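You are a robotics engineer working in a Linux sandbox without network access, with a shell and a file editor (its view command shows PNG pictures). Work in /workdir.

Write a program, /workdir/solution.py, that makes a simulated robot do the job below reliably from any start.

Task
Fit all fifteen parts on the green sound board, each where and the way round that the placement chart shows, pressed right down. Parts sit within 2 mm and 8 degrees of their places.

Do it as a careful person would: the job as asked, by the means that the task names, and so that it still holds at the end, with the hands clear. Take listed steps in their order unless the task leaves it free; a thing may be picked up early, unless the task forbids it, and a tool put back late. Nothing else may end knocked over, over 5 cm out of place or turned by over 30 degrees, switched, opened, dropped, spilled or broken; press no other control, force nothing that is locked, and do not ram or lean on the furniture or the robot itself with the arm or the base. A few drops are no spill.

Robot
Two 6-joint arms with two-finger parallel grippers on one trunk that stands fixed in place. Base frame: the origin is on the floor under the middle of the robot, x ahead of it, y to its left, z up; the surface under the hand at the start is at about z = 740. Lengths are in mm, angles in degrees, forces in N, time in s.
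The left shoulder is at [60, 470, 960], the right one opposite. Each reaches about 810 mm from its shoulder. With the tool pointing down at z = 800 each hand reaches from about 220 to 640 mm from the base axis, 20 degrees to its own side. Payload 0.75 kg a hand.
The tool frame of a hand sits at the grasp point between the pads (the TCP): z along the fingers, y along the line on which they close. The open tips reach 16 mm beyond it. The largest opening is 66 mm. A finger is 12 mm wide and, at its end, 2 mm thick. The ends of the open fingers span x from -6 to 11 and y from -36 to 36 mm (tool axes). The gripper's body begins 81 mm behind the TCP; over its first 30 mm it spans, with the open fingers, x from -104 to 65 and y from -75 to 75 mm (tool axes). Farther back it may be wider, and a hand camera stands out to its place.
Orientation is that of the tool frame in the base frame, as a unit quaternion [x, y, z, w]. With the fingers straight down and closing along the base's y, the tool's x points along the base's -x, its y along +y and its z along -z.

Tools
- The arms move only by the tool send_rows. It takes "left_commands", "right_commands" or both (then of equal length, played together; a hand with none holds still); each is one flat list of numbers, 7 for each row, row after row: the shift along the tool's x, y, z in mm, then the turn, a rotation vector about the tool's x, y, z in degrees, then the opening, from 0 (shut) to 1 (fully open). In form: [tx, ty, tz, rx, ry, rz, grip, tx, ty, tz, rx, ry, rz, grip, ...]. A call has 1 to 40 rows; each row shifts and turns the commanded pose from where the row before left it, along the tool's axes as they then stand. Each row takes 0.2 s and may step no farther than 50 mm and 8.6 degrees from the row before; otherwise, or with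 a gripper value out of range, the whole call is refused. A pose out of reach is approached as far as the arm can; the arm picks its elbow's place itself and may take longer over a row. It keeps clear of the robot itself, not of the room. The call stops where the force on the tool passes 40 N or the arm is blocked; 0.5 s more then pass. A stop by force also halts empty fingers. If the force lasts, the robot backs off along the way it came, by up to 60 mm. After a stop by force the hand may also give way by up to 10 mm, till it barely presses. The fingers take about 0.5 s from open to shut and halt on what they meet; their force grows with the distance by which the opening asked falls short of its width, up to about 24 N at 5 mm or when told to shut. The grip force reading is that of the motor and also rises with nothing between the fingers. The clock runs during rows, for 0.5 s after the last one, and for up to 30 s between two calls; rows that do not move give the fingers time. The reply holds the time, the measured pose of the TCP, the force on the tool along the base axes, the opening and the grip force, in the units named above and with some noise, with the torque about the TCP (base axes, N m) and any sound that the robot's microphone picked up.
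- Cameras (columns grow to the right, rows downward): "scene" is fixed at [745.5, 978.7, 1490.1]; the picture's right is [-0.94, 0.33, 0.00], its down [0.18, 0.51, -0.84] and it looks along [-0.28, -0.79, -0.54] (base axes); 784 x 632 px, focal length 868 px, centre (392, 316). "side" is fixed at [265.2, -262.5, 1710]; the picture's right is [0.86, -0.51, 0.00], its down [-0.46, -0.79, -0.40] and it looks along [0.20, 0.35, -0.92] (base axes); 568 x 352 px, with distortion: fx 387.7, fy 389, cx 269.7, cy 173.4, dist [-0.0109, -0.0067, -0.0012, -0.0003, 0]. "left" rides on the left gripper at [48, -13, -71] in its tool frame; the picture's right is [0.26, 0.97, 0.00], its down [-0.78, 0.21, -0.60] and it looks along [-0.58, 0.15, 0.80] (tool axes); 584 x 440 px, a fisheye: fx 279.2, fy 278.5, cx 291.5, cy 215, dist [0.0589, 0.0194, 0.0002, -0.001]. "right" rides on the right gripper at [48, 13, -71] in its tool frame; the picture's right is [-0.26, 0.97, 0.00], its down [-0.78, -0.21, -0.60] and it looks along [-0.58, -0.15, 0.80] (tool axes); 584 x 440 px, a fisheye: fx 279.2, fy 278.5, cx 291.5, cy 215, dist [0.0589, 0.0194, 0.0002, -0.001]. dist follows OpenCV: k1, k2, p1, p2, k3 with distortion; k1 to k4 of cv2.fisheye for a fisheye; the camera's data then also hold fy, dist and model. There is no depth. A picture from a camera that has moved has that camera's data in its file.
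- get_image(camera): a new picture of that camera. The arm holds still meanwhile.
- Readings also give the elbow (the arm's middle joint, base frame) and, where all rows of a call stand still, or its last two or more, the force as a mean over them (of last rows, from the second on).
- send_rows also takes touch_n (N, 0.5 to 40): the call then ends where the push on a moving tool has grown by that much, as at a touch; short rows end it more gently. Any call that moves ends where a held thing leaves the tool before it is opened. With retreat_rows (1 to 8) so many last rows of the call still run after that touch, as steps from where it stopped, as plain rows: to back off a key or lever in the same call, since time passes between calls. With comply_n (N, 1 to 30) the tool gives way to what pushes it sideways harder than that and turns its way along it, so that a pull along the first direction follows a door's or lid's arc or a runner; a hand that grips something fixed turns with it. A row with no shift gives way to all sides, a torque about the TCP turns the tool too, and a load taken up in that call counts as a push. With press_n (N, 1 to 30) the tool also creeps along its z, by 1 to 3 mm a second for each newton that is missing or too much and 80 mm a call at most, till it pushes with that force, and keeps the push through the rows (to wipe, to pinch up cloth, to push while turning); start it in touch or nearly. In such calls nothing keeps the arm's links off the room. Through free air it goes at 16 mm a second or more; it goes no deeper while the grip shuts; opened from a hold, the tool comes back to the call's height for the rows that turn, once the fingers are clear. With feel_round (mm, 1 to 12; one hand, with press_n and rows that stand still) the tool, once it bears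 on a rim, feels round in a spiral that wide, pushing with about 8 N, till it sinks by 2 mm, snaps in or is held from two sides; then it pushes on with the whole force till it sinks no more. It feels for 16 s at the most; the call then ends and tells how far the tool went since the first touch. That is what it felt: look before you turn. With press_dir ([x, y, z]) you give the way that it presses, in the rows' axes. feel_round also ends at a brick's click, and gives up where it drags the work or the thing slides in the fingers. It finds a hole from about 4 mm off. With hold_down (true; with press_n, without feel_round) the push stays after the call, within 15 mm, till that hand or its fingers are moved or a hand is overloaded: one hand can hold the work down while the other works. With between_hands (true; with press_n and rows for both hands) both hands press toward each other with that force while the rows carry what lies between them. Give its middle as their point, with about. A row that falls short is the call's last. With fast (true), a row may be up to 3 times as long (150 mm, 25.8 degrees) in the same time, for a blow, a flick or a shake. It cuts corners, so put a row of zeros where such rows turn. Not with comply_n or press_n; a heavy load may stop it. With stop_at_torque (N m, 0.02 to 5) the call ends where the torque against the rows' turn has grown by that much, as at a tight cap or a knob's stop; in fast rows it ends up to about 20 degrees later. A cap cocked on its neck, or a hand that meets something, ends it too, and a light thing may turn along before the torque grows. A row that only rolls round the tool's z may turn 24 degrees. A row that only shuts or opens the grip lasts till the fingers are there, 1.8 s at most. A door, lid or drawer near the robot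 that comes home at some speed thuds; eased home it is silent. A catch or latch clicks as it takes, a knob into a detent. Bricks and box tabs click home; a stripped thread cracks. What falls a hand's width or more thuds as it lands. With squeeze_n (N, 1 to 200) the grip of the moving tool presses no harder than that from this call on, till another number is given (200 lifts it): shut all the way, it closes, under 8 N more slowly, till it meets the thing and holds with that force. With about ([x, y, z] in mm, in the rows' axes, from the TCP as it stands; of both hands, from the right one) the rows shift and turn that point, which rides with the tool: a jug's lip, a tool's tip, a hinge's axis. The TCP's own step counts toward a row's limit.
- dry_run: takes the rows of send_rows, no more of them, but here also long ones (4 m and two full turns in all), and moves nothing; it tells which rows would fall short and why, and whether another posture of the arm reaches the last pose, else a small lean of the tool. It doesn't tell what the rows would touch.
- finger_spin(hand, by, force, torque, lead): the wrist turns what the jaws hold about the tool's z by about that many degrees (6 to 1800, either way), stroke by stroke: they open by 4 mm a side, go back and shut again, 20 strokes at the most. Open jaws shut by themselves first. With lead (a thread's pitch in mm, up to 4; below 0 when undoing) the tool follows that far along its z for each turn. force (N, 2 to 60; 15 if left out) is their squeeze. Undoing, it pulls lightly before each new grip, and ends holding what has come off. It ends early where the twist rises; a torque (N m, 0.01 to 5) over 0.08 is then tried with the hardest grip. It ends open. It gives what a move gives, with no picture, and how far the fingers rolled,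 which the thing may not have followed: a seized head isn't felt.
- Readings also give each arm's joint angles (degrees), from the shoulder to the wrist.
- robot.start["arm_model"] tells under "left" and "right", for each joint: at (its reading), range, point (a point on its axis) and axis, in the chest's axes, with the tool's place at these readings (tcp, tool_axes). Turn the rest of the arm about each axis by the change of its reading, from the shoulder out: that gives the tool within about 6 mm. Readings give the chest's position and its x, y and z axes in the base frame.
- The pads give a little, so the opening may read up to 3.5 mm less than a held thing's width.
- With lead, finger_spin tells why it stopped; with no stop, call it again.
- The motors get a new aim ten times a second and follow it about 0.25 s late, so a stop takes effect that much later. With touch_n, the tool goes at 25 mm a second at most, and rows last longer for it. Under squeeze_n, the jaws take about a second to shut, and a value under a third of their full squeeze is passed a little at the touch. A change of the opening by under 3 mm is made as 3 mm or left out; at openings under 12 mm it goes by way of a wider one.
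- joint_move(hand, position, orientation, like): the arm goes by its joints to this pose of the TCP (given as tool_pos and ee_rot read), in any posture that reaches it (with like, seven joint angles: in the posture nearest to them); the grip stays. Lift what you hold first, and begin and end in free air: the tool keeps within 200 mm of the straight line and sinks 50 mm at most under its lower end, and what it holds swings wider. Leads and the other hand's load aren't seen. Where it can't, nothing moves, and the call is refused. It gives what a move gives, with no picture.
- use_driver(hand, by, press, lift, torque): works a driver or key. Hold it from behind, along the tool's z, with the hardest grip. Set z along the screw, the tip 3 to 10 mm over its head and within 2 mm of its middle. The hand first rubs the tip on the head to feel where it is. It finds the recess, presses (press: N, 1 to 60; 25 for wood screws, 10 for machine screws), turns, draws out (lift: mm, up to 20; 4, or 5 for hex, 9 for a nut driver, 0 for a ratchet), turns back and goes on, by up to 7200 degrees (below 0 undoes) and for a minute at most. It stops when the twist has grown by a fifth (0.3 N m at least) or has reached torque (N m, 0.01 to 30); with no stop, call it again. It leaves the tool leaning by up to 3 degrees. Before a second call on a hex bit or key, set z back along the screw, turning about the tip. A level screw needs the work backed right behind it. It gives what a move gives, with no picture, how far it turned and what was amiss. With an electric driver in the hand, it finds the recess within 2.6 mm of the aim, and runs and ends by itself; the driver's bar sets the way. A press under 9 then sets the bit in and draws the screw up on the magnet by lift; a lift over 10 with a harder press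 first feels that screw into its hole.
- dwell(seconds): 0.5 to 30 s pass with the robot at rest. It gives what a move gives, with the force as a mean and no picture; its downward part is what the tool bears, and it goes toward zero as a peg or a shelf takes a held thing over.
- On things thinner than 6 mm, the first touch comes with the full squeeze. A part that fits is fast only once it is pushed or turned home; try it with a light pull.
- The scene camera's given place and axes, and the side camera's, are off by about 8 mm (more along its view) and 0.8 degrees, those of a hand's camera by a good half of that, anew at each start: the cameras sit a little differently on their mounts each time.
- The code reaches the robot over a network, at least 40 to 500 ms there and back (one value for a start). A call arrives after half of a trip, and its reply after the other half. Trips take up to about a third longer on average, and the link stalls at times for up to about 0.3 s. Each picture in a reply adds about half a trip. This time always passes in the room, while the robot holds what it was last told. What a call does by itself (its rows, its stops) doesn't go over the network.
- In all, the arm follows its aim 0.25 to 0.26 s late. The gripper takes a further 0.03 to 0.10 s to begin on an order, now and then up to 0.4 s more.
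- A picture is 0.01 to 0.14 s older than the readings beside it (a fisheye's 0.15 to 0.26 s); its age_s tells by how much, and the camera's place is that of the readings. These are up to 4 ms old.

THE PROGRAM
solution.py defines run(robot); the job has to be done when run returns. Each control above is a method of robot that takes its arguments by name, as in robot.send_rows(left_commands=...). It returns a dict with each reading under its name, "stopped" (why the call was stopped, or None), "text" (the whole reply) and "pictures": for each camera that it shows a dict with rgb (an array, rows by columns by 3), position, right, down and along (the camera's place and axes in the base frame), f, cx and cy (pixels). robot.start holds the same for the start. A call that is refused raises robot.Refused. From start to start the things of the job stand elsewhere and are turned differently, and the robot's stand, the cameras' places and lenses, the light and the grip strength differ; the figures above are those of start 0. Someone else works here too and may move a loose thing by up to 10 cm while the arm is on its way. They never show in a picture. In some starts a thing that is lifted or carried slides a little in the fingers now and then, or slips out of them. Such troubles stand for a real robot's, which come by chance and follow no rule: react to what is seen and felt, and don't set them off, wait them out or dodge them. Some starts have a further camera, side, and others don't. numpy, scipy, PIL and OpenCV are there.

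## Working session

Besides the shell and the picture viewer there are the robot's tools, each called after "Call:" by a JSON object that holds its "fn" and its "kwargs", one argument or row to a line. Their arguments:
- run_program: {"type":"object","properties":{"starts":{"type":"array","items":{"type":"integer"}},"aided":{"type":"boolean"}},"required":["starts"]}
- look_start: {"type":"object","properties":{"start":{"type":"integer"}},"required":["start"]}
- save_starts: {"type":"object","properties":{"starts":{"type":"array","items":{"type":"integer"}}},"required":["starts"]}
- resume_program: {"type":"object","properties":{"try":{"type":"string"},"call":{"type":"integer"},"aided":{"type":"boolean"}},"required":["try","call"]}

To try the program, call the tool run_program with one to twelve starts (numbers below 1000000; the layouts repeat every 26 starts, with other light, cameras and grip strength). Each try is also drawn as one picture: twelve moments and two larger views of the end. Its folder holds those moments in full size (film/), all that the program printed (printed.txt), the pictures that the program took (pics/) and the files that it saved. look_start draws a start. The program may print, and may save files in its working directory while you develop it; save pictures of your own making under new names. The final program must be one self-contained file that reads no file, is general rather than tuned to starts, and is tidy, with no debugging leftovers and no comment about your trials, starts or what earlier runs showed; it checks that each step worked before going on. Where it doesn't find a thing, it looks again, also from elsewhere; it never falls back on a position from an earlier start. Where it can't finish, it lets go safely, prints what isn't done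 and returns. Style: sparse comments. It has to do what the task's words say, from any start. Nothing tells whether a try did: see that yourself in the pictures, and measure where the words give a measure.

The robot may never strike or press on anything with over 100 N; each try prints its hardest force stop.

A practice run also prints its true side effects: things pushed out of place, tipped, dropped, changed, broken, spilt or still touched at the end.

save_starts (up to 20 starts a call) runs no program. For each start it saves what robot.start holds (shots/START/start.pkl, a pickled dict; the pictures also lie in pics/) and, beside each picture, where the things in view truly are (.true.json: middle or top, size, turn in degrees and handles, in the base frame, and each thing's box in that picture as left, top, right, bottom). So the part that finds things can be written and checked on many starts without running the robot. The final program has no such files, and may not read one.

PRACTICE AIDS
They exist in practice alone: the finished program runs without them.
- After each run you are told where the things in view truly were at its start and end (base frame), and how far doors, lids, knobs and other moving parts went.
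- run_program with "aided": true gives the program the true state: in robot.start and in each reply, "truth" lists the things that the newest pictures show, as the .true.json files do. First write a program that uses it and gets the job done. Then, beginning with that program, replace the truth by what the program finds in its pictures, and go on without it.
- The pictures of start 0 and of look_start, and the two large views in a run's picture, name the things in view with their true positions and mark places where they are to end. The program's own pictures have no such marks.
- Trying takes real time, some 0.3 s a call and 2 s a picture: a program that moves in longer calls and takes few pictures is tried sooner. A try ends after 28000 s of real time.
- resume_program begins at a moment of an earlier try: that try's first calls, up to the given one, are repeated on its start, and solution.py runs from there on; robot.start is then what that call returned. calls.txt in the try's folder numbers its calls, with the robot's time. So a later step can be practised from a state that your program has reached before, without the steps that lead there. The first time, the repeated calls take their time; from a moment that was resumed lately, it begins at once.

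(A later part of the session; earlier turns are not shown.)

```bash
cd /workdir && cat src/a_geom.py src/b_board.py src/c_calib.py src/d_colours.py
```

```text
"""Fit the fifteen parts on the green sound board."""
import collections
import copy
import functools
import itertools

import cv2
import numpy as np
from scipy.optimize import least_squares
from scipy.spatial import cKDTree
from scipy.spatial.transform import Rotation

TABLE = 740.0
BOARD_TOP = 754.0
PIN = 7.0
WIDEST = 66.0
X, Y, Z = np.eye(3)
SIDE = {"left": -1, "right": 1}
norm = np.linalg.norm


def rx(a):
    c, s = np.cos(np.radians(a)), np.sin(np.radians(a))
    return np.array([[1, 0, 0], [0, c, -s], [0, s, c]])


def ry(a):
    c, s = np.cos(np.radians(a)), np.sin(np.radians(a))
    return np.array([[c, 0, s], [0, 1, 0], [-s, 0, c]])


def rz(a):
    c, s = np.cos(np.radians(a)), np.sin(np.radians(a))
    return np.array([[c, -s, 0], [s, c, 0], [0, 0, 1]])


def turn(vector):
    return cv2.Rodrigues(np.radians(np.asarray(vector, float)))[0]


def turn_of(R):
    return np.degrees(Rotation.from_matrix(R).as_rotvec())


def frame(p=(0, 0, 0), R=np.eye(3)):
    T = np.eye(4)
    T[:3, :3], T[:3, 3] = R, p
    return T


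def inverse(T):
    return frame(-T[:3, :3].T @ T[:3, 3], T[:3, :3].T)


def apply(T, points):
    return np.asarray(points, float) @ T[:3, :3].T + T[:3, 3]


def shifted(T, d):
    return frame(T[:3, 3] + d, T[:3, :3])


def nudged(T, x):
    """T shifted by x[:3] and turned about its own origin by x[3:], in the outer frame's axes."""
    return frame(T[:3, 3] + x[:3], turn(x[3:]) @ T[:3, :3])


def gap(A, B):
    return np.r_[A[:3, 3] - B[:3, 3], turn_of(A[:3, :3] @ B[:3, :3].T)]


def heading(v):
    return np.degrees(np.arctan2(v[1], v[0]))


def wrap(a):
    return (a + 180) % 360 - 180


def leaning(azimuth, lean, camera_up=False):
    """Tool axes that point down and lean toward the azimuth, the camera beneath or on top."""
    return rz(azimuth) @ ry(180 - lean) @ rz(180 * camera_up)


# ---------------------------------------------------------------- kinematics

UPPER_ARM = np.array([59.55, 0, 300])
FOREARM, HAND = 300.0, 199.7
LOW = np.array([-170, -100, 26, -150, 6, -173.0])
HIGH = np.array([170, 70, 150, 150, 120, 173.0])


def shoulder(hand):
    return np.array([60, -470 * SIDE[hand], 960.0])


def chain(hand, q):
    """Tool frame, and a point and the axis of each joint."""
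    s = SIDE[hand]
    R1 = rz(s * q[0])
    R2 = R1 @ ry(q[1])
    R3 = R1 @ ry(q[1] + q[2])
    R4 = R3 @ rz(s * q[3])
    R5 = R4 @ ry(q[4])
    base = shoulder(hand)
    elbow = base + R2 @ UPPER_ARM
    wrist = elbow + R3[:, 2] * FOREARM
    T = frame(wrist + R5[:, 2] * HAND, R5 @ rz(s * q[5]))
    points = np.array([base, base, elbow, wrist, wrist, wrist])
    axes = np.array([s * Z, R1[:, 1], R1[:, 1], s * R3[:, 2], R4[:, 1], s * R5[:, 2]])
    return T, points, axes


def fk(hand, q):
    return chain(hand, q)[0]


def ik(hand, T):
    """Joint angles for one frame or a stack of them, elbow up and wrist bent down; NaN when too far."""
    s = SIDE[hand]
    w = T[..., :3, 3] - T[..., :3, 2] * HAND - shoulder(hand)
    upper, offset = norm(UPPER_ARM), np.arctan2(UPPER_ARM[0], UPPER_ARM[2])
    c = ((w * w).sum(-1) - upper ** 2 - FOREARM ** 2) / (2 * upper * FOREARM)
    bend = np.arccos(np.clip(c, -1, 1))
    q1, q3 = np.arctan2(w[..., 1], w[..., 0]), bend + offset
    q2 = np.arctan2(np.hypot(w[..., 0], w[..., 1]), w[..., 2]) - offset
    q2 = q2 - np.arctan2(FOREARM * np.sin(bend), upper + FOREARM * np.cos(bend))
    forearm = Rotation.from_euler("ZY", np.stack([q1, q2 + q3], -1)).as_matrix()
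    M = forearm.swapaxes(-1, -2) @ T[..., :3, :3]
    q = [s * q1, q2, q3, s * np.arctan2(M[..., 1, 2], M[..., 0, 2]), np.arccos(np.clip(M[..., 2, 2], -1, 1)),
         s * np.arctan2(M[..., 2, 1], -M[..., 2, 0])]
    return np.where((abs(c) < 1)[..., None], np.degrees(np.stack(q, -1)), np.nan)


def leeway(q):
    """Degrees left to the nearest joint limit; negative when out of reach."""
    return np.nan_to_num(np.minimum(q - LOW, HIGH - q).min(-1), nan=-99)


def jacobian(hand, q):
    """Tool shift and turn per degree of each joint."""
    T, points, axes = chain(hand, q)
    return np.vstack([np.radians(np.cross(axes, T[:3, 3] - points)).T, axes.T])


# ---------------------------------------------------------------- cameras

def blur(image, sigma):
    return cv2.GaussianBlur(image, (0, 0), sigma, borderType=cv2.BORDER_REPLICATE)


def disc(radius):
    return cv2.getStructuringElement(cv2.MORPH_ELLIPSE, (2 * radius + 1,) * 2)


class View:
    """A picture with the lens and the frame (right, down, along) of its camera."""

    def __init__(self, d):
        u, _, v = np.linalg.svd(np.array([d["right"], d["down"], d["along"]], float).T)
        self.T = frame(d["position"], u @ v)
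        self.f = np.array([d["f"], d.get("fy", d["f"])], float)
        self.c = np.array([d["cx"], d["cy"]], float)
        self.k = np.array(d.get("dist", [0] * 5), float)
        self.fisheye = d.get("model") == "fisheye"
        self.rgb, self.slack = np.asarray(d["rgb"]), .6
        self.free = np.pad(np.ones(np.subtract(self.rgb.shape[:2], 8), np.uint8), 4)

    def gains(self):
        """What gives the mat its usual colour."""
        c = self.rgb[::4, ::4].reshape(-1, 3).astype(np.float32)
        r, g, b = c.T
        mat = c[(g > 35) & (g > 1.6 * r) & (b > .72 * g) & (b < 1.05 * g)]
        return (MAT / np.median(mat, 0) if len(mat) > 200 else np.ones(3)).astype(np.float32)

    def ridges(self):
        """How much thin bright things, such as pins, stand out."""
        light = np.log(blur((self.rgb * self.gains).mean(2), .7) + 15)
        return cv2.dilate(cv2.morphologyEx(light, cv2.MORPH_TOPHAT, disc(4)), disc(1))

    def at(self, T):
        other = copy.copy(self)
        other.T = T
        return other

    def project(self, points):
        c = (np.asarray(points, float) - self.T[:3, 3]) @ self.T[:3, :3]
        k = self.k
        if self.fisheye:
            r = np.hypot(c[..., 0], c[..., 1]) + 1e-9
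            t = np.arctan2(r, c[..., 2])
            t2 = np.minimum(t * t, 2.5)
            g = t * (1 + t2 * (k[0] + t2 * (k[1] + t2 * (k[2] + t2 * k[3])))) / r
        else:
            z = np.maximum(c[..., 2], 1e-3)
            r2 = np.minimum((c[..., 0] ** 2 + c[..., 1] ** 2) / z ** 2, 1.5)
            g = (1 + r2 * (k[0] + r2 * k[1])) / z
        return c[..., :2] * g[..., None] * self.f + self.c

    def rays(self, pixels):
        xy = (np.asarray(pixels, float) - self.c) / self.f
        r = norm(xy, axis=-1, keepdims=True) + 1e-9
        t, k = r, self.k
        for _ in range(8):
            t2 = t * t
            t = r / (1 + t2 * (k[0] + t2 * (k[1] + self.fisheye * t2 * (k[2] + t2 * k[3]))))
        t = t if self.fisheye else np.arctan(t)
        return np.concatenate([xy / r * np.sin(t), np.cos(t)], -1) @ self.T[:3, :3].T

    def on_level(self, pixels, z):
        d = self.rays(pixels)
        return self.T[:3, 3] + d * ((z - self.T[2, 3]) / d[..., 2:])

    def sees(self, point, radius):
        """The share of a level square round the point that is in clear view."""
        return self.sample(grid(-radius, radius, -radius, radius, radius / 3) + point, self.free).mean()

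    def sample(self, points, image=None):
        uv = self.project(points).astype(np.float32)
        return cv2.remap(self.rgb if image is None else image, uv[..., 0], uv[..., 1], cv2.INTER_LINEAR)


def grid(x0, x1, y0, y1, step, z=0.0):
    """Points of a level plane, indexed [x, y]."""
    xs, ys = np.meshgrid(np.arange(x0, x1 + step / 2, step), np.arange(y0, y1 + step / 2, step), indexing="ij")
    return np.stack([xs, ys, np.full_like(xs, z, dtype=float)], -1)


# ---------------------------------------------------------------- the board
# Board and part frames: x away from the robot, y to the left, z up; the origin is on the board's top.

SLOTS = {
    "U1": ("amplifier", 40, 71), "C1": ("large cap", 40, 37), "C2": ("large cap", 40, 3),
    "T1": ("transformer", 40, -32), "U2": ("voice module", 40, -68),
    "K1": ("relay", -4, 67), "L1": ("choke", -4, 33), "C3": ("small cap", -4, 0),
    "BZ1": ("buzzer", -4, -34), "C4": ("small cap", -4, -67),
    "J1": ("jack", -47, 69), "J2": ("terminal", -47, 34), "J3": ("terminal", -47, -2),
    "C5": ("film cap", -42, -35), "VR1": ("volume", -42, -68),
}
PITCH = {"amplifier": 18, "large cap": 10, "transformer": 14, "voice module": 18, "relay": 12, "choke": 8,
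         "small cap": 6, "buzzer": 10, "jack": 8, "terminal": 8, "film cap": 15, "volume": 10}


def pin_places(kind):
    half = (X if kind == "jack" else Y) * PITCH[kind] / 2
    return np.array([-half, half])


HOLES = np.vstack([pin_places(kind) + [x, y, 0] for kind, x, y in SLOTS.values()])


def spot_board(view):
    """Rough frame of the green board in its dark holder, and how well it matches."""
    step, n = 3, 81
    points = grid(180, 920, -620, 520, step, BOARD_TOP)
    r, g, b = view.sample(points, cv2.blur(view.rgb, (2, 2))).astype(np.float32).transpose(2, 0, 1)
    leafy, green = np.clip((g - b) / (g + 10), 0, .4), np.clip((g - r) / (g + 10), 0, .4)
    offsets = (np.indices((n, n)).transpose(1, 2, 0) - n // 2) * step
    best = (0, None)
    for yaw in range(-30, 31, 3):
        outside = (abs(offsets @ rz(yaw)[:2, :2]) - [62, 90]).max(-1)
        zones = [outside < 0, (outside >= 0) & (outside < 14), (outside >= 14) & (outside < 25)]
        inner, rim, around = [(m / m.sum()).astype(np.float32) for m in zones]
        score = cv2.matchTemplate(leafy, inner - (rim + around) / 2, cv2.TM_CCORR)
        score += cv2.matchTemplate(green, (inner + around) / 2 - rim, cv2.TM_CCORR)
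        i, j = np.unravel_index(score.argmax(), score.shape)
        if score[i, j] > best[0]:
            best = (score[i, j], frame(points[i + n // 2, j + n // 2], rz(yaw)))
    return best


def hole_pattern(step):
    r = norm(grid(-2.1, 2.1, -2.1, 2.1, step), axis=-1)
    return (np.exp(-((r - 2) / .7) ** 2) - np.exp(-r ** 2)).astype(np.float32)


def peak(score):
    """Place of the maximum from the middle of the map, in cells; None at the border."""
    i, j = np.unravel_index(score.argmax(), score.shape)
    if not (0 < i < score.shape[0] - 1 and 0 < j < score.shape[1] - 1):
        return None
    fine = [(a - c) / (2 * (a - 2 * b + c) - 1e-9) for a, b, c in (score[i - 1:i + 2, j], score[i, j - 1:j + 2])]
    return np.array([i, j]) + fine - (np.array(score.shape) - 1) / 2


def match_marks(view, marks, patterns, step, reach, least):
    """The marks whose pattern shows near its expected place, and their pixels."""
    red = view.rgb[..., 0].astype(np.float32)
    found, pixels = [], []
    for mark, pattern in zip(marks, patterns):
        half = (len(pattern) - 1) * step / 2 + step * round(reach / step)
        window = grid(-half, half, -half, half, step) + mark
        if not view.sample(window[::4, ::4], view.free).all():
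            continue
        score = cv2.matchTemplate(view.sample(window, red), pattern, cv2.TM_CCOEFF_NORMED)
        offset = peak(score) if score.max() > least else None
        if offset is not None:
            found.append(mark)
            pixels.append(view.project(mark + np.r_[offset * step, 0]))
    return np.reshape(found, (-1, 3)), np.reshape(pixels, (-1, 2))


def resect(view, points, pixels, spread, noise=.3):
    """Move the camera, by about spread (mm, degrees) at most, till the points fall on the pixels."""
    def misfit(x):
        d = (view.at(nudged(view.T, x)).project(points) - pixels) / noise
        d *= np.sqrt(np.log1p((d * d).sum(1) / 4) * 4 / ((d * d).sum(1) + 1e-9))[:, None]
        return np.r_[d.ravel(), x / np.repeat(spread, 3)]
    return view.at(nudged(view.T, least_squares(misfit, np.zeros(6), method="lm").x))


def find_holes(view):
    """From a camera frame that is centimetres off: the view put right, the holes seen and their pixels."""
    points = grid(-120, 120, -150, 150, .6)
    score = cv2.matchTemplate(view.sample(points, view.rgb[..., 0].astype(np.float32)), hole_pattern(.6),
                              cv2.TM_CCOEFF_NORMED)
    i, j = np.nonzero((score == cv2.dilate(score, np.ones((7, 7)))) & (score > .6))
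    keep = np.argsort(-score[i, j])[:70]
    spots = points[i[keep] + 3, j[keep] + 3] + [.3, .3, 0]
    if len(spots) < 8:
        return None
    pixels, guesses = view.project(spots), []
    for yaw, scale in itertools.product(np.arange(-10, 10.1, 2), np.arange(.88, 1.13, .04)):
        model = HOLES @ rz(yaw).T * scale
        d = (spots[:, None] - model[None]).reshape(-1, 3)
        votes = np.histogram2d(d[:, 0], d[:, 1], 120, [[-60, 60]] * 2)[0]
        votes = cv2.GaussianBlur(votes, (0, 0), 1.6)
        a, b = np.unravel_index(votes.argmax(), votes.shape)
        guesses.append((votes[a, b], model + [a - 59.5, b - 59.5, 0]))
    best = (0, None)
    for _, model in sorted(guesses, key=lambda g: -g[0])[:6]:
        d, trial = norm(model[:, None] - spots[None], axis=2), view
        for limit in (3, 2.5, 2.5, 2, 1.5, 1):
            near = d.min(1) < limit
            if near.sum() < 6:
                break
            trial = resect(view, HOLES[near], pixels[d.argmin(1)[near]], (30, 6), limit / 1.5)
            d = norm(HOLES[:, None] - trial.on_level(pixels, 0)[None], axis=2)
        count = (d.min(1) < .8).sum()
        if count > best[0]:
            best = (count, trial)
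    if best[0] < 12:
        return None
    view = best[1]
    for _ in range(2):
        holes, pixels = match_marks(view, HOLES, [hole_pattern(.15)] * len(HOLES), .15, 1, .65)
        if len(holes) < 10:
            return None
        view = resect(view, holes, pixels, (30, 6))
    return view, holes, pixels


class Atlas:
    """The board's printed marks, as seen while it was bare."""

    def __init__(self, views):
        points = grid(-61, 61, -89, 89, .25)
        layers = [np.where(v.sample(points, v.free), v.sample(points)[..., 0] * v.gains[0], np.nan)
                  for v in sorted(views, key=lambda v: norm(v.T[:3, 3]))[:10]]
        image = np.ma.median(np.ma.masked_invalid(layers), 0).filled(0).astype(np.float32)
        corners = cv2.goodFeaturesToTrack(np.log(image[14:-14, 14:-14] + 20), 260, .02, 18, blockSize=11)
        spots = corners[:, 0, ::-1].astype(int) + 14
        self.marks = points[spots[:, 0], spots[:, 1]]
        self.patterns = [image[i - 14:i + 15, j - 14:j + 15] for i, j in spots]

    def correct(self, view):
        """The view, given in the board's frame, put right by the marks that it shows."""
        for reach in (3, 1):
            marks, pixels = match_marks(view, self.marks, self.patterns, .25, reach, .78)
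            if len(marks) >= 4:
                view = resect(view, marks, pixels, (1.5, .25))
        return view


# ---------------------------------------------------------------- where an arm truly is

def nominal_mount(hand):
    s = SIDE[hand]
    u, _, v = np.linalg.svd(np.array([[-s * .2562, .9666, 0], [-.7757, -s * .2056, -.5967],
                                      [-.5767, -s * .1528, .8025]]).T)
    return frame([48, 12.75 * s, -71], u @ v)


class Calibration:
    """Errors of an arm's base, joint zeros and camera mount, fitted to sightings of the board."""

    SPREAD = np.array([15, 15, 3, .5, .5, 3] + [.1, 1, 1, 3, 3, 3] + [4, 4, 4, .3, .3, .3])

    def __init__(self, hand):
        self.hand, self.sightings = hand, []
        self.set(np.zeros(18))

    def set(self, x):
        self.x, self.zeros = x, x[6:12]
        at = frame(shoulder(self.hand))
        self.base = nudged(at, x[:6]) @ inverse(at)
        self.mount = nudged(nominal_mount(self.hand), x[12:])

    def tool(self, q):
        return self.base @ fk(self.hand, q + self.zeros)

    def joints(self, T):
        return wrap(ik(self.hand, inverse(self.base) @ T) - self.zeros)

    def leeway(self, q):
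        return np.minimum(leeway(q), leeway(q + self.zeros * np.eye(6)[4]))

    def polish(self, q0, T):
        """Joint angles near the coarse readings q0 that give the finer pose reading T."""
        q, noise = q0.copy(), np.repeat([.1, .05], 3)
        for _ in range(2):
            J = np.vstack([jacobian(self.hand, q) / noise[:, None], np.eye(6) / .2])
            q = q + np.linalg.lstsq(J, np.r_[gap(T, fk(self.hand, q)) / noise, (q0 - q) / .2], rcond=None)[0]
        return q

    def misses(self, board):
        return np.array([gap(self.tool(q) @ self.mount @ inverse(seen), board) for q, seen in self.sightings])

    def fit(self, board):
        def misfit(x):
            self.set(x)
            return np.r_[(self.misses(board) / np.repeat([.25, .07], 3)).ravel(), x / self.SPREAD]
        while True:
            self.set(least_squares(misfit, self.x, method="lm", x_scale=self.SPREAD, xtol=1e-4, ftol=1e-5).x)
            off = norm(self.misses(board) / np.repeat([1, .3], 3), axis=1)
            if off.max() < 1.5 or len(off) < 4:
                return
            self.sightings.pop(off.argmax())


# ---------------------------------------------------------------- colours

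MAT = np.array([36, 90, 79.0])
# Usual red, green and blue beside a mat of the above colour; spread of brightness and of hue.
COLOURS = {
    "mat": ((35, 87, 77), .24, .06), "black": ((30, 31, 29), .42, .06), "holder": ((52, 55, 54), .38, .06),
    "metal": ((112, 124, 118), .4, .07), "white": ((170, 172, 165), .3, .045), "grey": ((56, 82, 73), .48, .17),
    "sky": ((36, 82, 132), .4, .12), "navy": ((21, 37, 74), .3, .12), "green": ((47, 108, 60), .42, .08),
    "yellow": ((145, 123, 30), .42, .12), "copper": ((102, 52, 18), .45, .14), "brown": ((47, 31, 24), .35, .08),
    "red": ((100, 38, 34), .32, .09), "pad": ((200, 165, 168), .3, .06), "board": ((56, 118, 72), .3, .1),
    "brass": ((130, 105, 45), .45, .18),
}
MARKINGS = {"mat": (), "holder": (), "pad": ("white",), "board": ("metal", "white"), "brass": ("metal",)}
```

```bash
cd /workdir && cat src/e_shapes.py src/f_sight.py
```

```text
# ---------------------------------------------------------------- shapes

SLABS = np.array([X, Y, Z, -X, -Y, -Z])


def box(colour, x, y, z):
    """A span is a half width or a pair of ends."""
    low, high = np.array([(-s, s) if np.isscalar(s) else s for s in (x, y, z)], float).T
    return dict(colour=colour, normals=SLABS, offsets=np.r_[high, -low], low=low, high=high, wall=None)


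def rod(colour, radius, span, at=(0, 0, 0), axis=2, y_most=np.inf):
    spans = [span if i == axis else (at[i] - radius, at[i] + radius) for i in range(3)]
    spans[1] = (spans[1][0], min(spans[1][1], y_most))
    return dict(box(colour, *spans), wall=(np.array(at, float), np.arange(3) != axis, radius))


def outline(piece):
    corners = np.array(list(itertools.product(*zip(piece["low"], piece["high"]))))
    if not piece["wall"]:
        return corners
    at, across, radius = piece["wall"]
    rim = np.repeat(corners[[0, -1]], 24, 0)
    angles = np.radians(np.arange(48) * 15)
    rim[:, across] = at[across] + radius * np.c_[np.cos(angles), np.sin(angles)]
    return np.minimum(rim, piece["high"])


class Shape:
    """A union of convex pieces."""

    def __init__(self, *pieces):
        self.pieces = pieces
        self.colours = np.array([list(COLOURS).index(p["colour"]) for p in pieces])
        self.low, self.high = np.min([p["low"] for p in pieces], 0), np.max([p["high"] for p in pieces], 0)
        self.middle, self.radius = (self.low + self.high) / 2, norm(self.high - self.low) / 2
        self.corners = np.array(list(itertools.product(*zip(self.low, self.high))))
        self.hull = np.vstack([outline(piece) for piece in pieces])

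    def cast(self, T, eye, rays):
        """For each frame and ray: how far along it the shape is met, and the facet (colour * 8 + face, or -1)."""
        shape, T = T.shape[:-2] + rays.shape[:-1], T.reshape(-1, 4, 4)
        back, rays = T[:, :3, :3].swapaxes(1, 2).astype(np.float32), rays.reshape(-1, 3).T.astype(np.float32)
        eyes, ways, lengths = np.einsum("nij,nj->ni", back, eye - T[:, :3, 3]), back @ rays, (rays * rays).sum(0)
        d = np.hstack(ways)
        depth, facet = np.full(d.shape[1], np.inf, np.float32), np.full(d.shape[1], -1, np.int16)
        for colour, piece in zip(self.colours, self.pieces):
            to, size = (piece["low"] + piece["high"]) / 2 - eyes, (piece["high"] - piece["low"]) / 2
            beyond = ((to * to).sum(1, keepdims=True) - size @ size).astype(np.float32)
            near = np.flatnonzero((to[:, None].astype(np.float32) @ ways)[:, 0] ** 2 > lengths * beyond)
            r, owner = d[:, near], near // len(lengths) if len(T) > 1 else [0]
            slope = piece["normals"].astype(np.float32) @ r + np.float32(1e-9)
            t = (piece["offsets"] - eyes @ piece["normals"].T).astype(np.float32).T[:, owner] / slope
            enter, leave = np.where(slope < 0, t, -np.inf), np.where(slope > 0, t, np.inf).min(0)
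            if piece["wall"]:
                at, across, radius = piece["wall"]
                e, r = (eyes - at).T[across][:, owner], r[across].astype(float)
                a, b = (r * r).sum(0) + 1e-12, (e * r).sum(0)
                root = np.sqrt(np.maximum(b * b - a * ((e * e).sum(0) - radius ** 2), 0))
                enter, leave = np.vstack([enter, (-b - root) / a]), np.minimum(leave, (root - b) / a)
            first = enter.max(0)
            hit = (first < leave) & (first > 0) & (first < depth[near])
            depth[near[hit]], facet[near[hit]] = first[hit], colour * 8 + enter[:, hit].argmax(0)
        return depth.reshape(shape), facet.reshape(shape)


def part_shape(kind, *pieces):
    return Shape(*pieces, *[rod("metal", .72, (-PIN, 0), at) for at in pin_places(kind)])


def capacitor(kind, colour, r, h):
    return part_shape(kind, rod(colour, r, (0, h)), rod("white", r + .05, (.4, h - .4), y_most=-.785 * r),
                      rod("grey", r * .755, (h, h + .05)), box("white", r * .4, (-.9 * r, -.5 * r), (h, h + .1)))


def finger(side, width):
    """One tapered finger in the tool frame."""
    normals = np.array([[1, 0, .3], [-1, 0, .42], [0, side, .45], [0, -side, -.07], Z, -Z])
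    through = np.array([[7.5, 0, 16], [-3.5, 0, 16], [0, side * (width / 2 + 1.5), 16],
                        [0, side * width / 2, 16], [0, 0, 16], [0, 0, -42]])
    normals /= norm(normals, axis=1, keepdims=True)
    y = sorted([side * width / 2, side * (width / 2 + 28)])
    tip = dict(box("black", 30, y, (-42, 16)), normals=normals, offsets=(normals * through).sum(1))
    return [tip, box("black", (-31, 29), sorted([side * (width / 2 + 5), side * (width / 2 + 28)]), (-76, -38))]


def gripper(width):
    return Shape(*finger(1, width), *finger(-1, width), box("black", 21, 77, (-102, -74)),
                 box("black", (-41, 31), 22, (-200, -84)), box("black", (-116, -40), 24, (-143, -94)))


PARTS = {
    "buzzer": part_shape("buzzer", rod("black", 8.5, (0, 12.3)), rod("white", 4.6, (12.3, 12.35))),
    "jack": part_shape("jack", box("black", 7.8, 5.4, (0, 12.9)), rod("metal", 4.5, (-8.5, -7.8), (0, 0, 6.9), 0),
                       rod("black", 3, (-8.55, -7.8), (0, 0, 6.9), 0)),
    "relay": part_shape("relay", box("sky", 7.7, 9.45, (0, 16))),
    "terminal": part_shape("terminal", box("green", 6, 7.95, (0, 15.8)),
                           *[rod("grey", 2.8, (15.8, 16.1), (0, y, 0)) for y in (-4, 4)],
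                           *[box("black", (-6.05, -6), (y - 2.4, y + 2.4), (3, 8)) for y in (-4, 4)]),
    "film cap": part_shape("film cap", box("yellow", 4.25, 9.5, (0, 16))),
    "choke": part_shape("choke", rod("holder", 7.5, (0, 3)), rod("copper", 6.7, (3, 14)), rod("holder", 7.5, (14, 17))),
    "volume": part_shape("volume", box("grey", 6.5, 7.45, (0, 8.8)), rod("white", 5.8, (8.8, 21.8))),
    "transformer": part_shape("transformer", box("grey", 4.1, 11, (0, 19.9)), box("yellow", 8.4, 6.1, (-.05, 15.6))),
    "small cap": capacitor("small cap", "brown", 6.5, 20.8),
    "large cap": capacitor("large cap", "navy", 9, 29.7),
    "voice module": part_shape("voice module", box("black", 3.45, 11.9, (0, 7)), box("red", (-.2, 2.1), 12.9, (7, 26.9)),
                               box("white", (-3.2, -.2), 7.9, (10.5, 22.9))),
    "amplifier": part_shape("amplifier", box("black", (-2.8, 6.9), 12.2, (0, 27.8)), box("black", (-7, -2.8), 8, (0, 12))),
}
ROUND = {"small cap", "large cap", "choke", "buzzer"}
EITHER_WAY = {"relay", "film cap", "transformer", "volume", "choke", "buzzer"}
PAD = Shape(box("pad", 90, 50, (0, 12)))
HOLDER = Shape(box("holder", 76, 104, (-14, -.1)), box("board", 62, 90, (-1, 0)),
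               *[box("brass", (x - 4, x + 4), y, (0, 3)) for x in (-24, 18) for y in ((-103, -87), (87, 103))])
LUMP = Shape(rod("black", 13, (-6, 14)))


# ---------------------------------------------------------------- fitting shapes to pictures

class Thing:
    def __init__(self, kind, shape, T):
        self.kind, self.shape, self.T = kind, shape, T

    @property
    def centre(self):
        return apply(self.T, self.shape.middle)

    @property
    def hull(self):
        return apply(self.T, self.shape.hull)

    def at(self, T):
        return Thing(self.kind, self.shape, T)

    def turned(self, R):
        """Turned in its own axes about the middle of its body."""
        middle = frame([0, 0, self.shape.high[2] / 2])
        return self.at(self.T @ middle @ frame(R=R) @ inverse(middle))

    def moved(self, x):
        """Shifted by x[:3] and turned about its centre by x[3:]."""
        return self.at(nudged(frame(self.centre), x) @ frame(-self.centre) @ self.T)


def likelihood(logs, usual, bright, hue):
    """Log likelihood of a colour, given log(rgb + 12)."""
    usual = np.array(usual, np.float32)
    d, along = logs - np.log(usual + 12), usual / (usual + 12)
    lit = d @ (along / (norm(along) + 1e-6))
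    off = (lit / (1.73 * bright)) ** 2 + (np.einsum("...i,...i", d, d) - lit ** 2) / hue ** 2
    return -3.5 * np.log1p(off / 4) - float(np.log(bright * hue * hue))


class Patch:
    """Part of a picture, resampled at the given points, with what is known to lie along each ray."""

    def __init__(self, view, points, things):
        self.eye, self.rays = view.T[:3, 3], points - view.T[:3, 3]
        self.rgb = view.sample(points) * view.gains
        self.valid, self.ridges = view.sample(points, view.free) > 0, view.sample(points, view.ridges)
        i, j = np.array(points.shape[:2]) // 2
        uv = view.project(points[i:i + 2, j:j + 2])
        self.area = abs(np.linalg.det([uv[1, 0] - uv[0, 0], uv[0, 1] - uv[0, 0]]))
        self.strides, self.slack = np.array([points[i + 1, j], points[i, j + 1]]) - points[i, j], view.slack
        self.depth = np.full(points.shape[:2], np.inf)
        self.behind = np.zeros(self.depth.shape, np.int16)
        sight = self.rays[i, j] / norm(self.rays[i, j])
        cone = np.arccos(np.clip((self.rays[::4, ::4] @ sight / norm(self.rays[::4, ::4], axis=-1)).min(), -1, 1))
        for thing in things:
            to = thing.centre - self.eye
            if np.arccos(to @ sight / norm(to) * .9999) > cone + .05 + 1.6 * thing.shape.radius / norm(to):
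                continue
            depth, facet = thing.shape.cast(thing.T, self.eye, self.rays)
            self.behind = np.where(depth < self.depth, facet // 8, self.behind)
            self.depth = np.minimum(depth, self.depth)

    def render(self, thing):
        depth, facet = thing.shape.cast(thing.T, self.eye, self.rays)
        return np.where(depth < self.depth + .01, facet, -1)

    def known(self):
        """How well what is known to be there explains each cell."""
        logs, best = np.log(self.rgb + 12), np.full(self.depth.shape, -99, np.float32)
        for index in np.unique(self.behind):
            name, own = list(COLOURS)[index], self.behind == index
            looks = [COLOURS[c] for c in (name, *MARKINGS.get(name, ()))]
            if name in MARKINGS and (own & self.valid).sum() > 400:
                looks.append((np.median(self.rgb[own & self.valid], 0), .2, .055))
            near = cv2.dilate(own.astype(np.uint8), np.ones((3, 3))) > 0
            best[near] = np.max([best[near]] + [likelihood(logs[near], *look) for look in looks], 0)
        return best

    def evidence(self):
        """For each colour, how much better it explains each cell than what is known to be there."""
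        logs = np.log(self.rgb + 12)
        gain = np.array([likelihood(logs, *look) for look in COLOURS.values()]) - self.known
        gain -= np.maximum(gain.max(0) - 6, 0)
        gain = np.maximum(gain, -5)
        metal, pad = map(list(COLOURS).index, ("metal", "pad"))
        gain[metal] = np.clip(36 * self.ridges - 12, -6, 16) * (self.behind != pad)
        return (gain * self.valid * self.area).astype(np.float32)

    def scores(self, shape, frames):
        depth, facet = shape.cast(frames, self.eye, self.rays)
        return (np.take_along_axis(self.evidence, facet // 8, 0) * (depth < self.depth + .01)).sum((1, 2))

    def palette(self, facets):
        """Paint for a rendering: each facet's colour as the picture shows it nearby."""
        pixel = self.area ** -.5
        paints = {}
        for f in np.unique(facets):
            pure = (blur((facets == f).astype(np.float32), pixel) ** 4 * self.valid)[..., None]
            total = blur(np.concatenate([self.rgb * pure, pure], -1), 2.5 * pixel) + 1e-4 * np.dstack(
                [self.rgb, np.ones_like(pure)])
            paints[f] = total[..., :3] / total[..., 3:]

        def paint(facets):
            image = self.rgb.copy()
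            for f, colour in paints.items():
                np.copyto(image, colour, where=(facets == f)[..., None])
            return blur(image, pixel)
        return paint


def facing(view, thing, things, margin=4, coarse=.7):
    """The patch across the line of sight that holds the thing."""
    eye, centre = view.T[:3, 3], thing.centre
    sight = centre - eye
    a = np.cross(sight, [.31, .52, .8])
    axes = np.array([a / norm(a), np.cross(sight, a) / norm(sight) / norm(a)])
    corners = apply(thing.T, thing.shape.corners) - eye
    flat = corners @ axes.T * (sight @ sight / (corners @ sight))[:, None]
    low, high = flat.min(0) - margin, flat.max(0) + margin
    step = max(coarse * norm(sight) / view.f[0], (high - low).max() / 170)
    return Patch(view, centre + grid(low[0], high[0], low[1], high[1], step)[..., :2] @ axes, things)


def rate(patches, things):
    return sum(patch.scores(things[0].shape, np.array([t.T for t in things])) for patch in patches)


def match(patch, thing):
    """The evidence for each pixel of the thing: about 4 where it is there, below 0 where it is not."""
    return rate([patch], [thing])[0] / (((patch.render(thing) >= 0) & patch.valid).sum() * patch.area + 20)


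def climb(vary, patches, spread, rounds=8):
    """The thing vary(x) whose colours show best, by a random search that narrows."""
    rng, mean, spread = np.random.default_rng(0), np.zeros(len(spread)), np.array(spread, float)
    for _ in range(rounds):
        tries = mean + np.vstack([0 * mean, rng.normal(size=(29, len(mean)))]) * spread
        best = tries[np.argsort(-rate(patches, [vary(x) for x in tries]))[:6]]
        spread, mean = .6 * spread + .4 * np.sqrt(((best - mean) ** 2).mean(0)), best.mean(0)
    return vary(mean)


def align(patches, vary, spread, steps, rounds=6):
    """The x for which the thing vary(x) lines up with the pictures' edges; each picture may shift by its slack."""
    n, slopes = len(steps), {}
    spread = np.r_[spread, [p.slack / norm(stride) for p in patches for stride in p.strides]]
    x, steps = np.zeros(len(spread)), np.r_[steps, np.ones(2 * len(patches))]
    for turn_number in range(rounds):
        H, g = np.diag(spread ** -2), -x / spread ** 2
        for k, patch in enumerate(patches):
            own = np.r_[:n, n + 2 * k, n + 2 * k + 1]

            def render(dx):
                thing = vary(x[:n] + dx)
                return patch.render(thing.at(shifted(thing.T, x[own[n:]] @ patch.strides)))
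            facets, pixel = render(0), patch.area ** -.5
            paint = patch.palette(facets)
            drawn = paint(facets)
            if turn_number % 2 == 0:
                slopes[k] = [(render(d), render(-d)) for d in np.diag(steps[:n])]
            edges = np.array(np.gradient(drawn, axis=(0, 1)))
            J = np.concatenate([[(paint(a) - paint(b)) / (2 * s) for (a, b), s in zip(slopes[k], steps)], -edges])
            miss = blur(patch.rgb, .6 * pixel) - drawn
            contrast = blur((edges * edges).sum((0, 3)), pixel) * pixel ** 2
            weight = patch.valid * patch.area / (30 + contrast + .3 * blur((miss * miss).sum(-1), pixel))
            weighed = (J * weight[..., None]).reshape(n + 2, -1) * .25
            H[np.ix_(own, own)] += weighed @ J.reshape(n + 2, -1).T
            g[own] += weighed @ miss.ravel()
        step = np.clip(1.3 * np.linalg.solve(H, g), -3 * steps, 3 * steps)
        x = x + step
        if abs(step / steps).max() < .08:
            break
    return x[:n]
```

```bash
cd /workdir && cat src/g_bench.py src/h_arm.py
```

```text
# ---------------------------------------------------------------- what lies on the table

AREA = (220, 800, -680, 560)


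def clear_pixels(view, mount, width):
    """Where a hand camera sees past its own fingers."""
    pixels = np.indices(view.free.shape)[::-1, ::4, ::4].transpose(1, 2, 0) + 1.5
    hidden = gripper(width).cast(np.eye(4), mount[:3, 3], view.at(mount).rays(pixels))[1] >= 0
    hidden |= norm(pixels - view.c, axis=-1) > 1.17 * view.f[0]
    hidden = cv2.dilate(hidden.astype(np.uint8), np.ones((3, 3)))
    return view.free & (1 - cv2.resize(hidden, view.free.shape[::-1], interpolation=cv2.INTER_NEAREST))


def cells(points):
    """Indices into a map of the area with one cell a millimetre."""
    i = np.clip(points[..., 0] - AREA[0] + .5, 0, AREA[1] - AREA[0])
    j = np.clip(points[..., 1] - AREA[2] + .5, 0, AREA[3] - AREA[2])
    return i.astype(int), j.astype(int)


def relief(things):
    """Map of the heights of the things' tops."""
    heights = np.full((AREA[1] - AREA[0] + 1, AREA[3] - AREA[2] + 1), TABLE, np.float32)
    for thing in things:
        corners = apply(thing.T, thing.shape.corners)
        low, high = np.floor(corners.min(0)), np.ceil(corners.max(0))
        points, eye = grid(low[0], high[0], low[1], high[1], 1, TABLE), thing.centre + 3000 * Z
        depth = thing.shape.cast(thing.T, eye, points - eye)[0]
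        heights[cells(points)] = np.maximum(heights[cells(points)], eye[2] - depth * (eye[2] - TABLE))
    return heights


def find_pads(views):
    points, votes = grid(*AREA, 3, TABLE + 12), 0
    for view in views:
        r, g, b = (view.sample(points) * view.gains).transpose(2, 0, 1)
        pale = (np.minimum(g, b) > 115) & (r > .75 * g)
        votes = votes + (2. * pale - 1) * view.sample(points, view.free) * 300 / norm(points - view.T[:3, 3], axis=-1)
    offsets, scores = grid(-117, 117, -117, 117, 3), []
    for yaw in range(-90, 90, 3):
        outside = (abs(offsets @ rz(yaw))[..., :2] - PAD.high[:2]).max(-1)
        inner, rim = outside < 0, (outside >= 0) & (outside < 12)
        scores.append(cv2.filter2D(np.tanh(votes), -1, inner / inner.sum() - rim / rim.sum()))
    scores, pads = np.array(scores), []
    while len(pads) < 2 and scores.max() > 1.2:
        k, i, j = np.unravel_index(scores.argmax(), scores.shape)
        pad = Thing("pad", PAD, frame(points[i, j] - 12 * Z, rz(3 * k - 90)))
        scores[:, norm(points - points[i, j], axis=-1) < 95] = 0
        patches = [facing(v, pad, [], 8) for v in nearest(views, pad.centre, 60)[:4]]
        pads.append(slide(pad, patches, 1.2))
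    return pads


def nearest(views, point, radius):
    """The views that show the place, the best first."""
    rated = [(norm(v.T[:3, 3] - point) / (v.sees(point, radius) + .01) ** 2, v) for v in views]
    return [v for rate, v in sorted(rated, key=lambda r: r[0]) if rate < 900]


def slide(thing, patches, step=.4):
    """The thing shifted and turned on the level till it fits the pictures."""
    def vary(x):
        return thing.moved([x[0], x[1], 0, 0, 0, x[2]])
    return vary(align(patches, vary, [4, 4, 8], [step, step, 2], 8))


def strangeness(views, points, things):
    """Positive where the pictures agree that something unknown is at the points; and how well they see there."""
    total, weights = 0, 1e-6
    for view in views:
        patch = Patch(view, points, things)
        weight = patch.valid * (250 / norm(patch.rays, axis=-1)) ** 2
        total, weights = total + weight * np.clip(1.5 - patch.known, -6, 2.5), weights + weight
    return total / weights, weights


def odd_places(views, things):
    """Guessed heights of the big unknown things, and the small unknown spots with their strength, strongest first."""
    points = grid(*AREA, 2)
    points[..., 2] = relief(things)[::2, ::2] + 6
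    odd, weights = strangeness(views, points, things)
    mask = ((odd > 0) | (weights < .2)).astype(np.uint8)
    big = cv2.morphologyEx(cv2.morphologyEx(mask, cv2.MORPH_CLOSE, disc(2)), cv2.MORPH_OPEN, disc(9))
    _, labels, stats, _ = cv2.connectedComponentsWithStats(big)
    big[stats[labels, cv2.CC_STAT_AREA] < 700] = 0
    clutter = TABLE + big * np.minimum(20 + 4.4 * cv2.distanceTransform(big, cv2.DIST_L2, 5), 220)
    mass = blur((mask & (1 - cv2.dilate(big, disc(2)))).astype(np.float32), 3) * np.minimum(weights, 1)
    spots = []
    while mass.max() > .12 and len(spots) < 40:
        spots.append((mass.max(), points[np.unravel_index(mass.argmax(), mass.shape)]))
        mass[norm((points - spots[-1][1])[..., :2], axis=-1) < 20] = 0
    return clutter.repeat(2, 0).repeat(2, 1)[:-1, :-1], spots


@functools.cache
def lying(kind, roll):
    """A part's axes on its side, with the face up that a hand leaning toward that azimuth is on."""
    shape = PARTS[kind]
    return max((ry(90 + tilt) @ rz(-roll) for tilt in range(-18, 19)),
               key=lambda R: ((shape.hull - Z * shape.high[2] / 2) @ R[2]).min())


def resting(kind, R, place):
    """The part with these axes, its body over the place and its lowest point at the place's height."""
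    shape = PARTS[kind]
    p = place - R[:, 2] * shape.high[2] / 2
    return Thing(kind, shape, frame([p[0], p[1], place[2] - (shape.hull @ R[2]).min()], R))


def footing(place, heights):
    """The levels on which a part may rest at the place, and whether it may lean on an edge."""
    near, around = (heights[cells(grid(-r, r, -r, r, 4) + place)] for r in (4, 20))
    levels = [level for level in (TABLE, TABLE + PAD.high[2], BOARD_TOP) if (abs(near - level) < 1).any()]
    return levels or [BOARD_TOP], np.ptp(around) > 5


def rough_fits(place, levels, beside_edge, views, things, kinds):
    """The best fit near the place for each way that each kind can rest, the best first."""
    step, reach = 1.5, 7
    points = grid(-33, 33, -33, 33, step) + np.r_[place[:2], np.mean(levels) + 8]
    patches, inner = [Patch(view, points, things) for view in views], len(points) - 2 * reach
    windows = [np.lib.stride_tricks.sliding_window_view(p.evidence, (inner, inner), (1, 2))
               .reshape(len(COLOURS), -1, inner * inner) for p in patches]
    fits = []
    for kind, level in itertools.product(kinds, levels):
        rolls = range(0, 180 if kind in EITHER_WAY else 360, 45 if kind in ROUND else 90)
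        rests = [(lying(kind, roll), 0) for roll in (rolls[:1] if kind in ROUND & EITHER_WAY else rolls)]
        if beside_edge and level == levels[0]:
            rests += [(ry(24) @ R, 0) for R, _ in rests]
        for R, sunk in rests + [(rx(180), 0), (np.eye(3), PIN if level > TABLE + 5 else 0)]:
            tries = [resting(kind, rz(yaw) @ R, np.r_[place[:2], level - sunk]) for yaw in range(0, 360, 18)]
            frames, total = np.array([t.T for t in tries]), 0
            for patch, window in zip(patches, windows):
                depth, facet = PARTS[kind].cast(frames, patch.eye, patch.rays[reach:-reach, reach:-reach])
                colours = np.where(patch.eye[2] + depth * patch.rays[0, 0, 2] > level - 1, facet // 8, -1)
                for c in set(PARTS[kind].colours):
                    total = total + (colours == c).reshape(len(tries), -1).astype(np.float32) @ window[c].T
            k, i, j = np.unravel_index(total.argmax(), (len(tries), 2 * reach + 1, 2 * reach + 1))
            fits.append((total.max(), tries[k].moved([(i - reach) * step, (j - reach) * step, 0, 0, 0, 0])))
    return sorted(fits, key=lambda fit: -fit[0])


def refined(thing, views, things, rounds=7):
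    patches = [facing(view, thing, things, 5) for view in views]
    return thing.moved(align(patches, thing.moved, [2, 2, 2, 5, 5, 5], [.4, .4, .4, 2, 2, 2], rounds))


def same_pose(a, b):
    turns = [np.eye(3), rz(180)] if a.kind in EITHER_WAY else [np.eye(3)]
    return a.kind == b.kind and min(norm(turn_of(a.T[:3, :3].T @ b.T[:3, :3] @ R)) for R in turns) < 35


def look_alikes(thing):
    turns = list(Rotation.create_group("O").as_matrix())
    if thing.kind in ROUND:
        turns = [R @ rz(roll) for R in (np.eye(3), rx(180)) for roll in range(0, 360, 12)]
    return [thing.turned(R) for R in turns]


def settle(thing, patches, beside_edge):
    """The thing slid, turned and rolled as its support allows till its colours fit."""
    across = np.cross(Z, thing.T[:3, 2]) * beside_edge

    def vary(x):
        return thing.turned(rz(x[4] * (thing.kind in ROUND))).moved([*x[:3], *(x[3] * Z + x[5] * across)])
    return climb(vary, patches, [1.5, 1.5, .3 + beside_edge, 8, 20, 6])


def recognise(candidates, beside_edge, views, things):
    """The part that explains the pictures best, its score, and its lead over the next best, which is also given."""
    around = Thing("", Shape(rod("mat", 17, 17)), frame(candidates[0].centre))
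    coarse, fine = ([facing(view, around, things, 2, size) for view in views] for size in (2.6, .9))
    climbed = [settle(thing, coarse, beside_edge) for thing in candidates]
    scores = np.array([rate(coarse, [thing])[0] for thing in climbed])
    rated, seen = [], []
    for k in np.argsort(-scores)[:3]:
        if scores[k] >= scores.max() - .15 * abs(scores.max()) and not any(same_pose(climbed[k], t) for t in seen):
            seen.append(refined(climbed[k], views, things))
            alike = [t for t in look_alikes(seen[-1]) if t.hull[:, 2].min() > TABLE - 4] + seen[-1:]
            alike = [alike[i] for i in np.argsort(-rate(coarse, alike))[:12]]
            rated += zip(rate(fine, alike), alike)
    for _ in range(2):
        score, best = max(rated, key=lambda r: r[0])
        rival_score, rival = max([r for r in rated if not same_pose(r[1], best)] + [(0, best)], key=lambda r: r[0])
        for thing in (best, rival):
            if not any(thing is t for t in seen):
                seen.append(refined(thing, views, things, 4))
                rated = [r for r in rated if r[1] is not thing] + [(rate(fine, seen[-1:])[0], seen[-1])]
    return best, score, score - rival_score, rival


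def levelled(part, levels):
    """The part put square on its support, where it nearly is so."""
    roll = heading(-part.T[2, :3])
    roll = round(roll) if part.kind in ROUND else 90 * round(roll / 90)
    up = max((lying(part.kind, roll % 360)[2], Z, -Z), key=lambda up: up @ part.T[2, :3])
    tilt = np.degrees(np.cross(part.T[:3, :3] @ up, Z))
    square = part.moved(np.r_[0, 0, 0, tilt])
    drop = min((square.hull[:, 2].min() - level + sunk for level in levels for sunk in (0, PIN * (up[2] > .99))), key=abs)
    return square.moved([0, 0, -drop, 0, 0, 0]) if norm(tilt) < 7 and abs(drop) < 2.5 else part


def telling(a, b, sights):
    """For each line of sight, how differently the two things look along it."""
    counts = []
    for sight in sights:
        eye, across = a.centre - 150 * sight, np.linalg.svd(sight[None])[2][1:]
        rays = 150 * sight + grid(-18, 18, -18, 18, 1.2)[..., :2] @ across
        one, other = (t.shape.cast(t.T, eye, rays)[1] // 8 for t in (a, b))
        counts.append((one != other).sum())
    return np.array(counts) / (max(counts) + 1)


# ---------------------------------------------------------------- a part in the hand, in the tool's frame

def squeezed(held):
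    """The part once the fingers have squared and centred it."""
    closing = held.T[1, :3]
    normal = np.round(closing / abs(closing).max() * .5001)
    if held.kind in ROUND and not normal[2]:
        normal = np.r_[closing[:2], 0] / norm(closing[:2])
    held = held.moved(np.r_[0, 0, 0, np.degrees(np.cross(held.T[:3, :3] @ normal, Y))])
    across = held.hull[:, 1]
    return held.moved([0, -(across.max() + across.min()) / 2, 0, 0, 0, 0])


def slipped(held, x):
    return held.turned(rz(x[3] * (held.kind in ROUND))).moved([x[0], x[4], x[1], x[5], x[2], x[6]])


def fit_held(held, shots):
    """The part as these views, each with the things round it, show it in the fingers."""
    coarse = [facing(view, held, things, 12, 1.6) for view, things in shots]
    found = climb(lambda x: slipped(held, np.r_[x, 0, 0, 0]), coarse, [2.5, 2.5, 10, 8], 7)
    held = found if rate(coarse, [found]) > rate(coarse, [held]) + .1 * abs(rate(coarse, [held])) else held
    for last in (False, True):
        patches = [facing(view, held, things, 5) for view, things in shots]
        spread = [2, 2, 5, 10, .3, .7, .7]
        held = slipped(held, align(patches, lambda x: slipped(held, x), spread, [.4, .4, 2, 4, .4, 2, 2], 8))
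        if not last:
            alike = [t for t in look_alikes(held) if abs(np.ptp(t.hull[:, 1]) - np.ptp(held.hull[:, 1])) < 2.5]
            held = alike[(rate(patches, alike) + [150 * same_pose(t, held) for t in alike]).argmax()]
    return held


def sidestep(held, view, things):
    """How far the hand's own camera shows the part to be off, across its line of sight."""
    across = np.linalg.svd((held.centre - view.T[:3, 3])[None])[2][1:]
    coarse = [facing(view, held, things, 10, 1.6)]
    found = climb(lambda x: held.at(shifted(held.T, x @ across)), coarse, [2.5, 2.5], 5)
    found = found if norm(found.centre - held.centre) > 2.5 else held
    x = align([facing(view, found, things, 5)], lambda x: found.at(shifted(found.T, x @ across)), [2, 2], [.3, .3], 8)
    return found.centre - held.centre + x @ across


# ---------------------------------------------------------------- an arm

class Setback(Exception):
    """A step did not work; the arm is where the step left it."""


class Arm:
    """Moves by joint angles, allowing for the joints' sag, play and give."""

    PLAY = np.array([.125, .85, .32, .1, .19, .13])
    SAG = np.array([0, -.45, .1, 0, 0, 0])
    STIFFNESS = np.array([43, 265, 227, 30, 37, 10.0])
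    REST = np.array([0, -10, 100, 0, 85, 0.0])

    def __init__(self, robot, hand):
        self.robot, self.hand, self.cal = robot, hand, Calibration(hand)
        self.opening, self.snapped, self.held = WIDEST, False, None
        self.read(robot.start)
        self.aim, self.slack = self.q.copy(), np.zeros(6)
        camera = fk(hand, self.q) @ nominal_mount(hand)
        self.camera_bias = np.array(robot.start["pictures"][hand]["position"]) - camera[:3, 3]

    def read(self, reply):
        h = self.hand
        T = frame(reply[h + "_tool_pos"], Rotation.from_quat(reply[h + "_ee_rot"]).as_matrix())
        self.q = self.cal.polish(np.array(reply[h + "_joint angles"])[[0, 1, 3, 4, 5, 6]], T)
        self.width = reply[h + "_width"]
        self.snapped |= "snap" in reply.get("text", "")

    @property
    def pose(self):
        return self.cal.tool(self.q)

    @property
    def parked(self):
        return abs(self.q - self.REST).max() < 8

    def rows_to(self, aim, pace):
        count = int(abs(aim - self.aim).max() / 12) + 1
        while True:
            poses = [fk(self.hand, q) for q in np.linspace(self.aim, aim, count + 1)]
            steps = [inverse(a) @ b for a, b in zip(poses, poses[1:])]
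            rows = [np.r_[s[:3, 3], turn_of(s[:3, :3]), self.opening / WIDEST] for s in steps]
            excess = max(max(norm(r[:3]) / pace, norm(r[3:6]) / 8.5) for r in rows)
            if excess <= 1:
                return rows
            count = int(count * excess) + 1

    def send(self, aims, pace=48, rest=0):
        rows = []
        for aim in aims:
            rows += self.rows_to(aim, pace)
            self.aim = aim
        rows += [np.r_[np.zeros(6), self.opening / WIDEST]] * rest
        for i in range(0, len(rows), 40):
            reply = self.robot.send_rows(**{self.hand + "_commands": np.ravel(rows[i:i + 40]).round(5).tolist()})
            self.read(reply)
            if reply["stopped"]:
                self.aim, self.slack = self.q.copy(), np.zeros(6)
                raise Setback(f"the {self.hand} arm stopped: {reply['stopped']}")

    def grip(self, opening):
        self.opening = min(opening, WIDEST)
        self.send([], rest=3)

    def follow(self, path, pace=48, rest=3):
        """Go through these joint angles, each joint led by as much as it trails now."""
        if leeway(np.array(path)).min() < -2:
            raise Setback(f"out of the {self.hand} arm's reach")
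        aims, last, lead = [], self.q, self.aim - self.q - self.slack
        for q in path:
            self.slack = np.where(abs(q - last) > .1, np.sign(q - last) * self.PLAY, self.slack)
            aims.append(q + lead + self.slack)
            last = q
        self.send(aims, pace, rest)
        if abs(self.q - last).max() < 2.5:
            self.aim = self.q + self.SAG + self.slack

    def straight(self, T, pace=12, rest=3):
        start = self.pose
        way = gap(T, start)
        shares = np.linspace(0, 1, int(norm(way[:3]) / 12) + 2)[1:]
        self.follow([self.cal.joints(nudged(start, way * share)) for share in shares], pace, rest)

    def glide(self, shift):
        """A small shift, ordered as a pure translation that also takes up the joints' play."""
        per_mm = np.linalg.solve(jacobian(self.hand, self.aim), np.eye(6)[:, :3])
        effect = self.cal.base[:3, :3] @ jacobian(self.hand, self.q + self.cal.zeros)[:3]
        order, before = np.zeros(3), self.q
        for _ in range(150):
            wound = self.slack + per_mm @ order
            miss = shift - effect @ (wound - np.clip(wound, -.9 * self.PLAY, .9 * self.PLAY)
                                     - self.slack + np.clip(self.slack, -.9 * self.PLAY, .9 * self.PLAY))
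            if norm(miss) < .12:
                break
            order += .5 * miss
        aim = ik(self.hand, shifted(fk(self.hand, self.aim), order))
        if np.isnan(aim).any():
            raise Setback(f"out of the {self.hand} arm's reach")
        self.slack = np.clip(self.slack + aim - self.aim, -self.PLAY, self.PLAY)
        self.send([aim], rest=2)
        return self.q - before

    def lower(self, point, target):
        """Bring a point of the tool down on the target in ever smaller steps; the height left when it stalls."""
        lost = 0
        for _ in range(14):
            miss = target - apply(self.pose, point)
            if miss[2] > -.35 or lost > 3.5:
                break
            drop = min(-miss[2], max(-.42 * miss[2], .9))
            self.glide(np.r_[.65 * miss[:2], -drop])
            lost = max(lost + drop - (target - apply(self.pose, point))[2] + miss[2], 0)
        return (apply(self.pose, point) - target)[2]

    def push(self, point, target, forces):
        """Push down with each force in turn while the point is kept over the target; yields how deep it is."""
        start, lead, aside = self.pose, self.aim - self.q, np.zeros(3)
        try:
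            for force in forces:
                here = apply(self.pose, point)
                aside = np.clip(aside + .55 * (target - here) * [1, 1, 0], -5, 5)
                q = self.cal.joints(shifted(start, np.r_[target[:2], here[2]] + aside - apply(start, point)))
                if np.isnan(q).any():
                    raise Setback(f"out of the {self.hand} arm's reach")
                give = np.degrees(np.degrees(jacobian(self.hand, q)[2]) / 1000 * -force / self.STIFFNESS)
                self.send([np.minimum(q + lead + give, HIGH)], rest=2)
                yield (target - apply(self.pose, point))[2]
        finally:
            self.send([self.q + lead], rest=1)

    def look(self):
        view = View(self.robot.get_image(camera=self.hand)["pictures"][self.hand])
        read = shifted(view.T, -self.camera_bias) @ inverse(nominal_mount(self.hand))
        self.q = self.cal.polish(self.q, read)
        view.T, view.free = self.pose @ self.cal.mount, clear_pixels(view, self.cal.mount, self.width)
        return view
```

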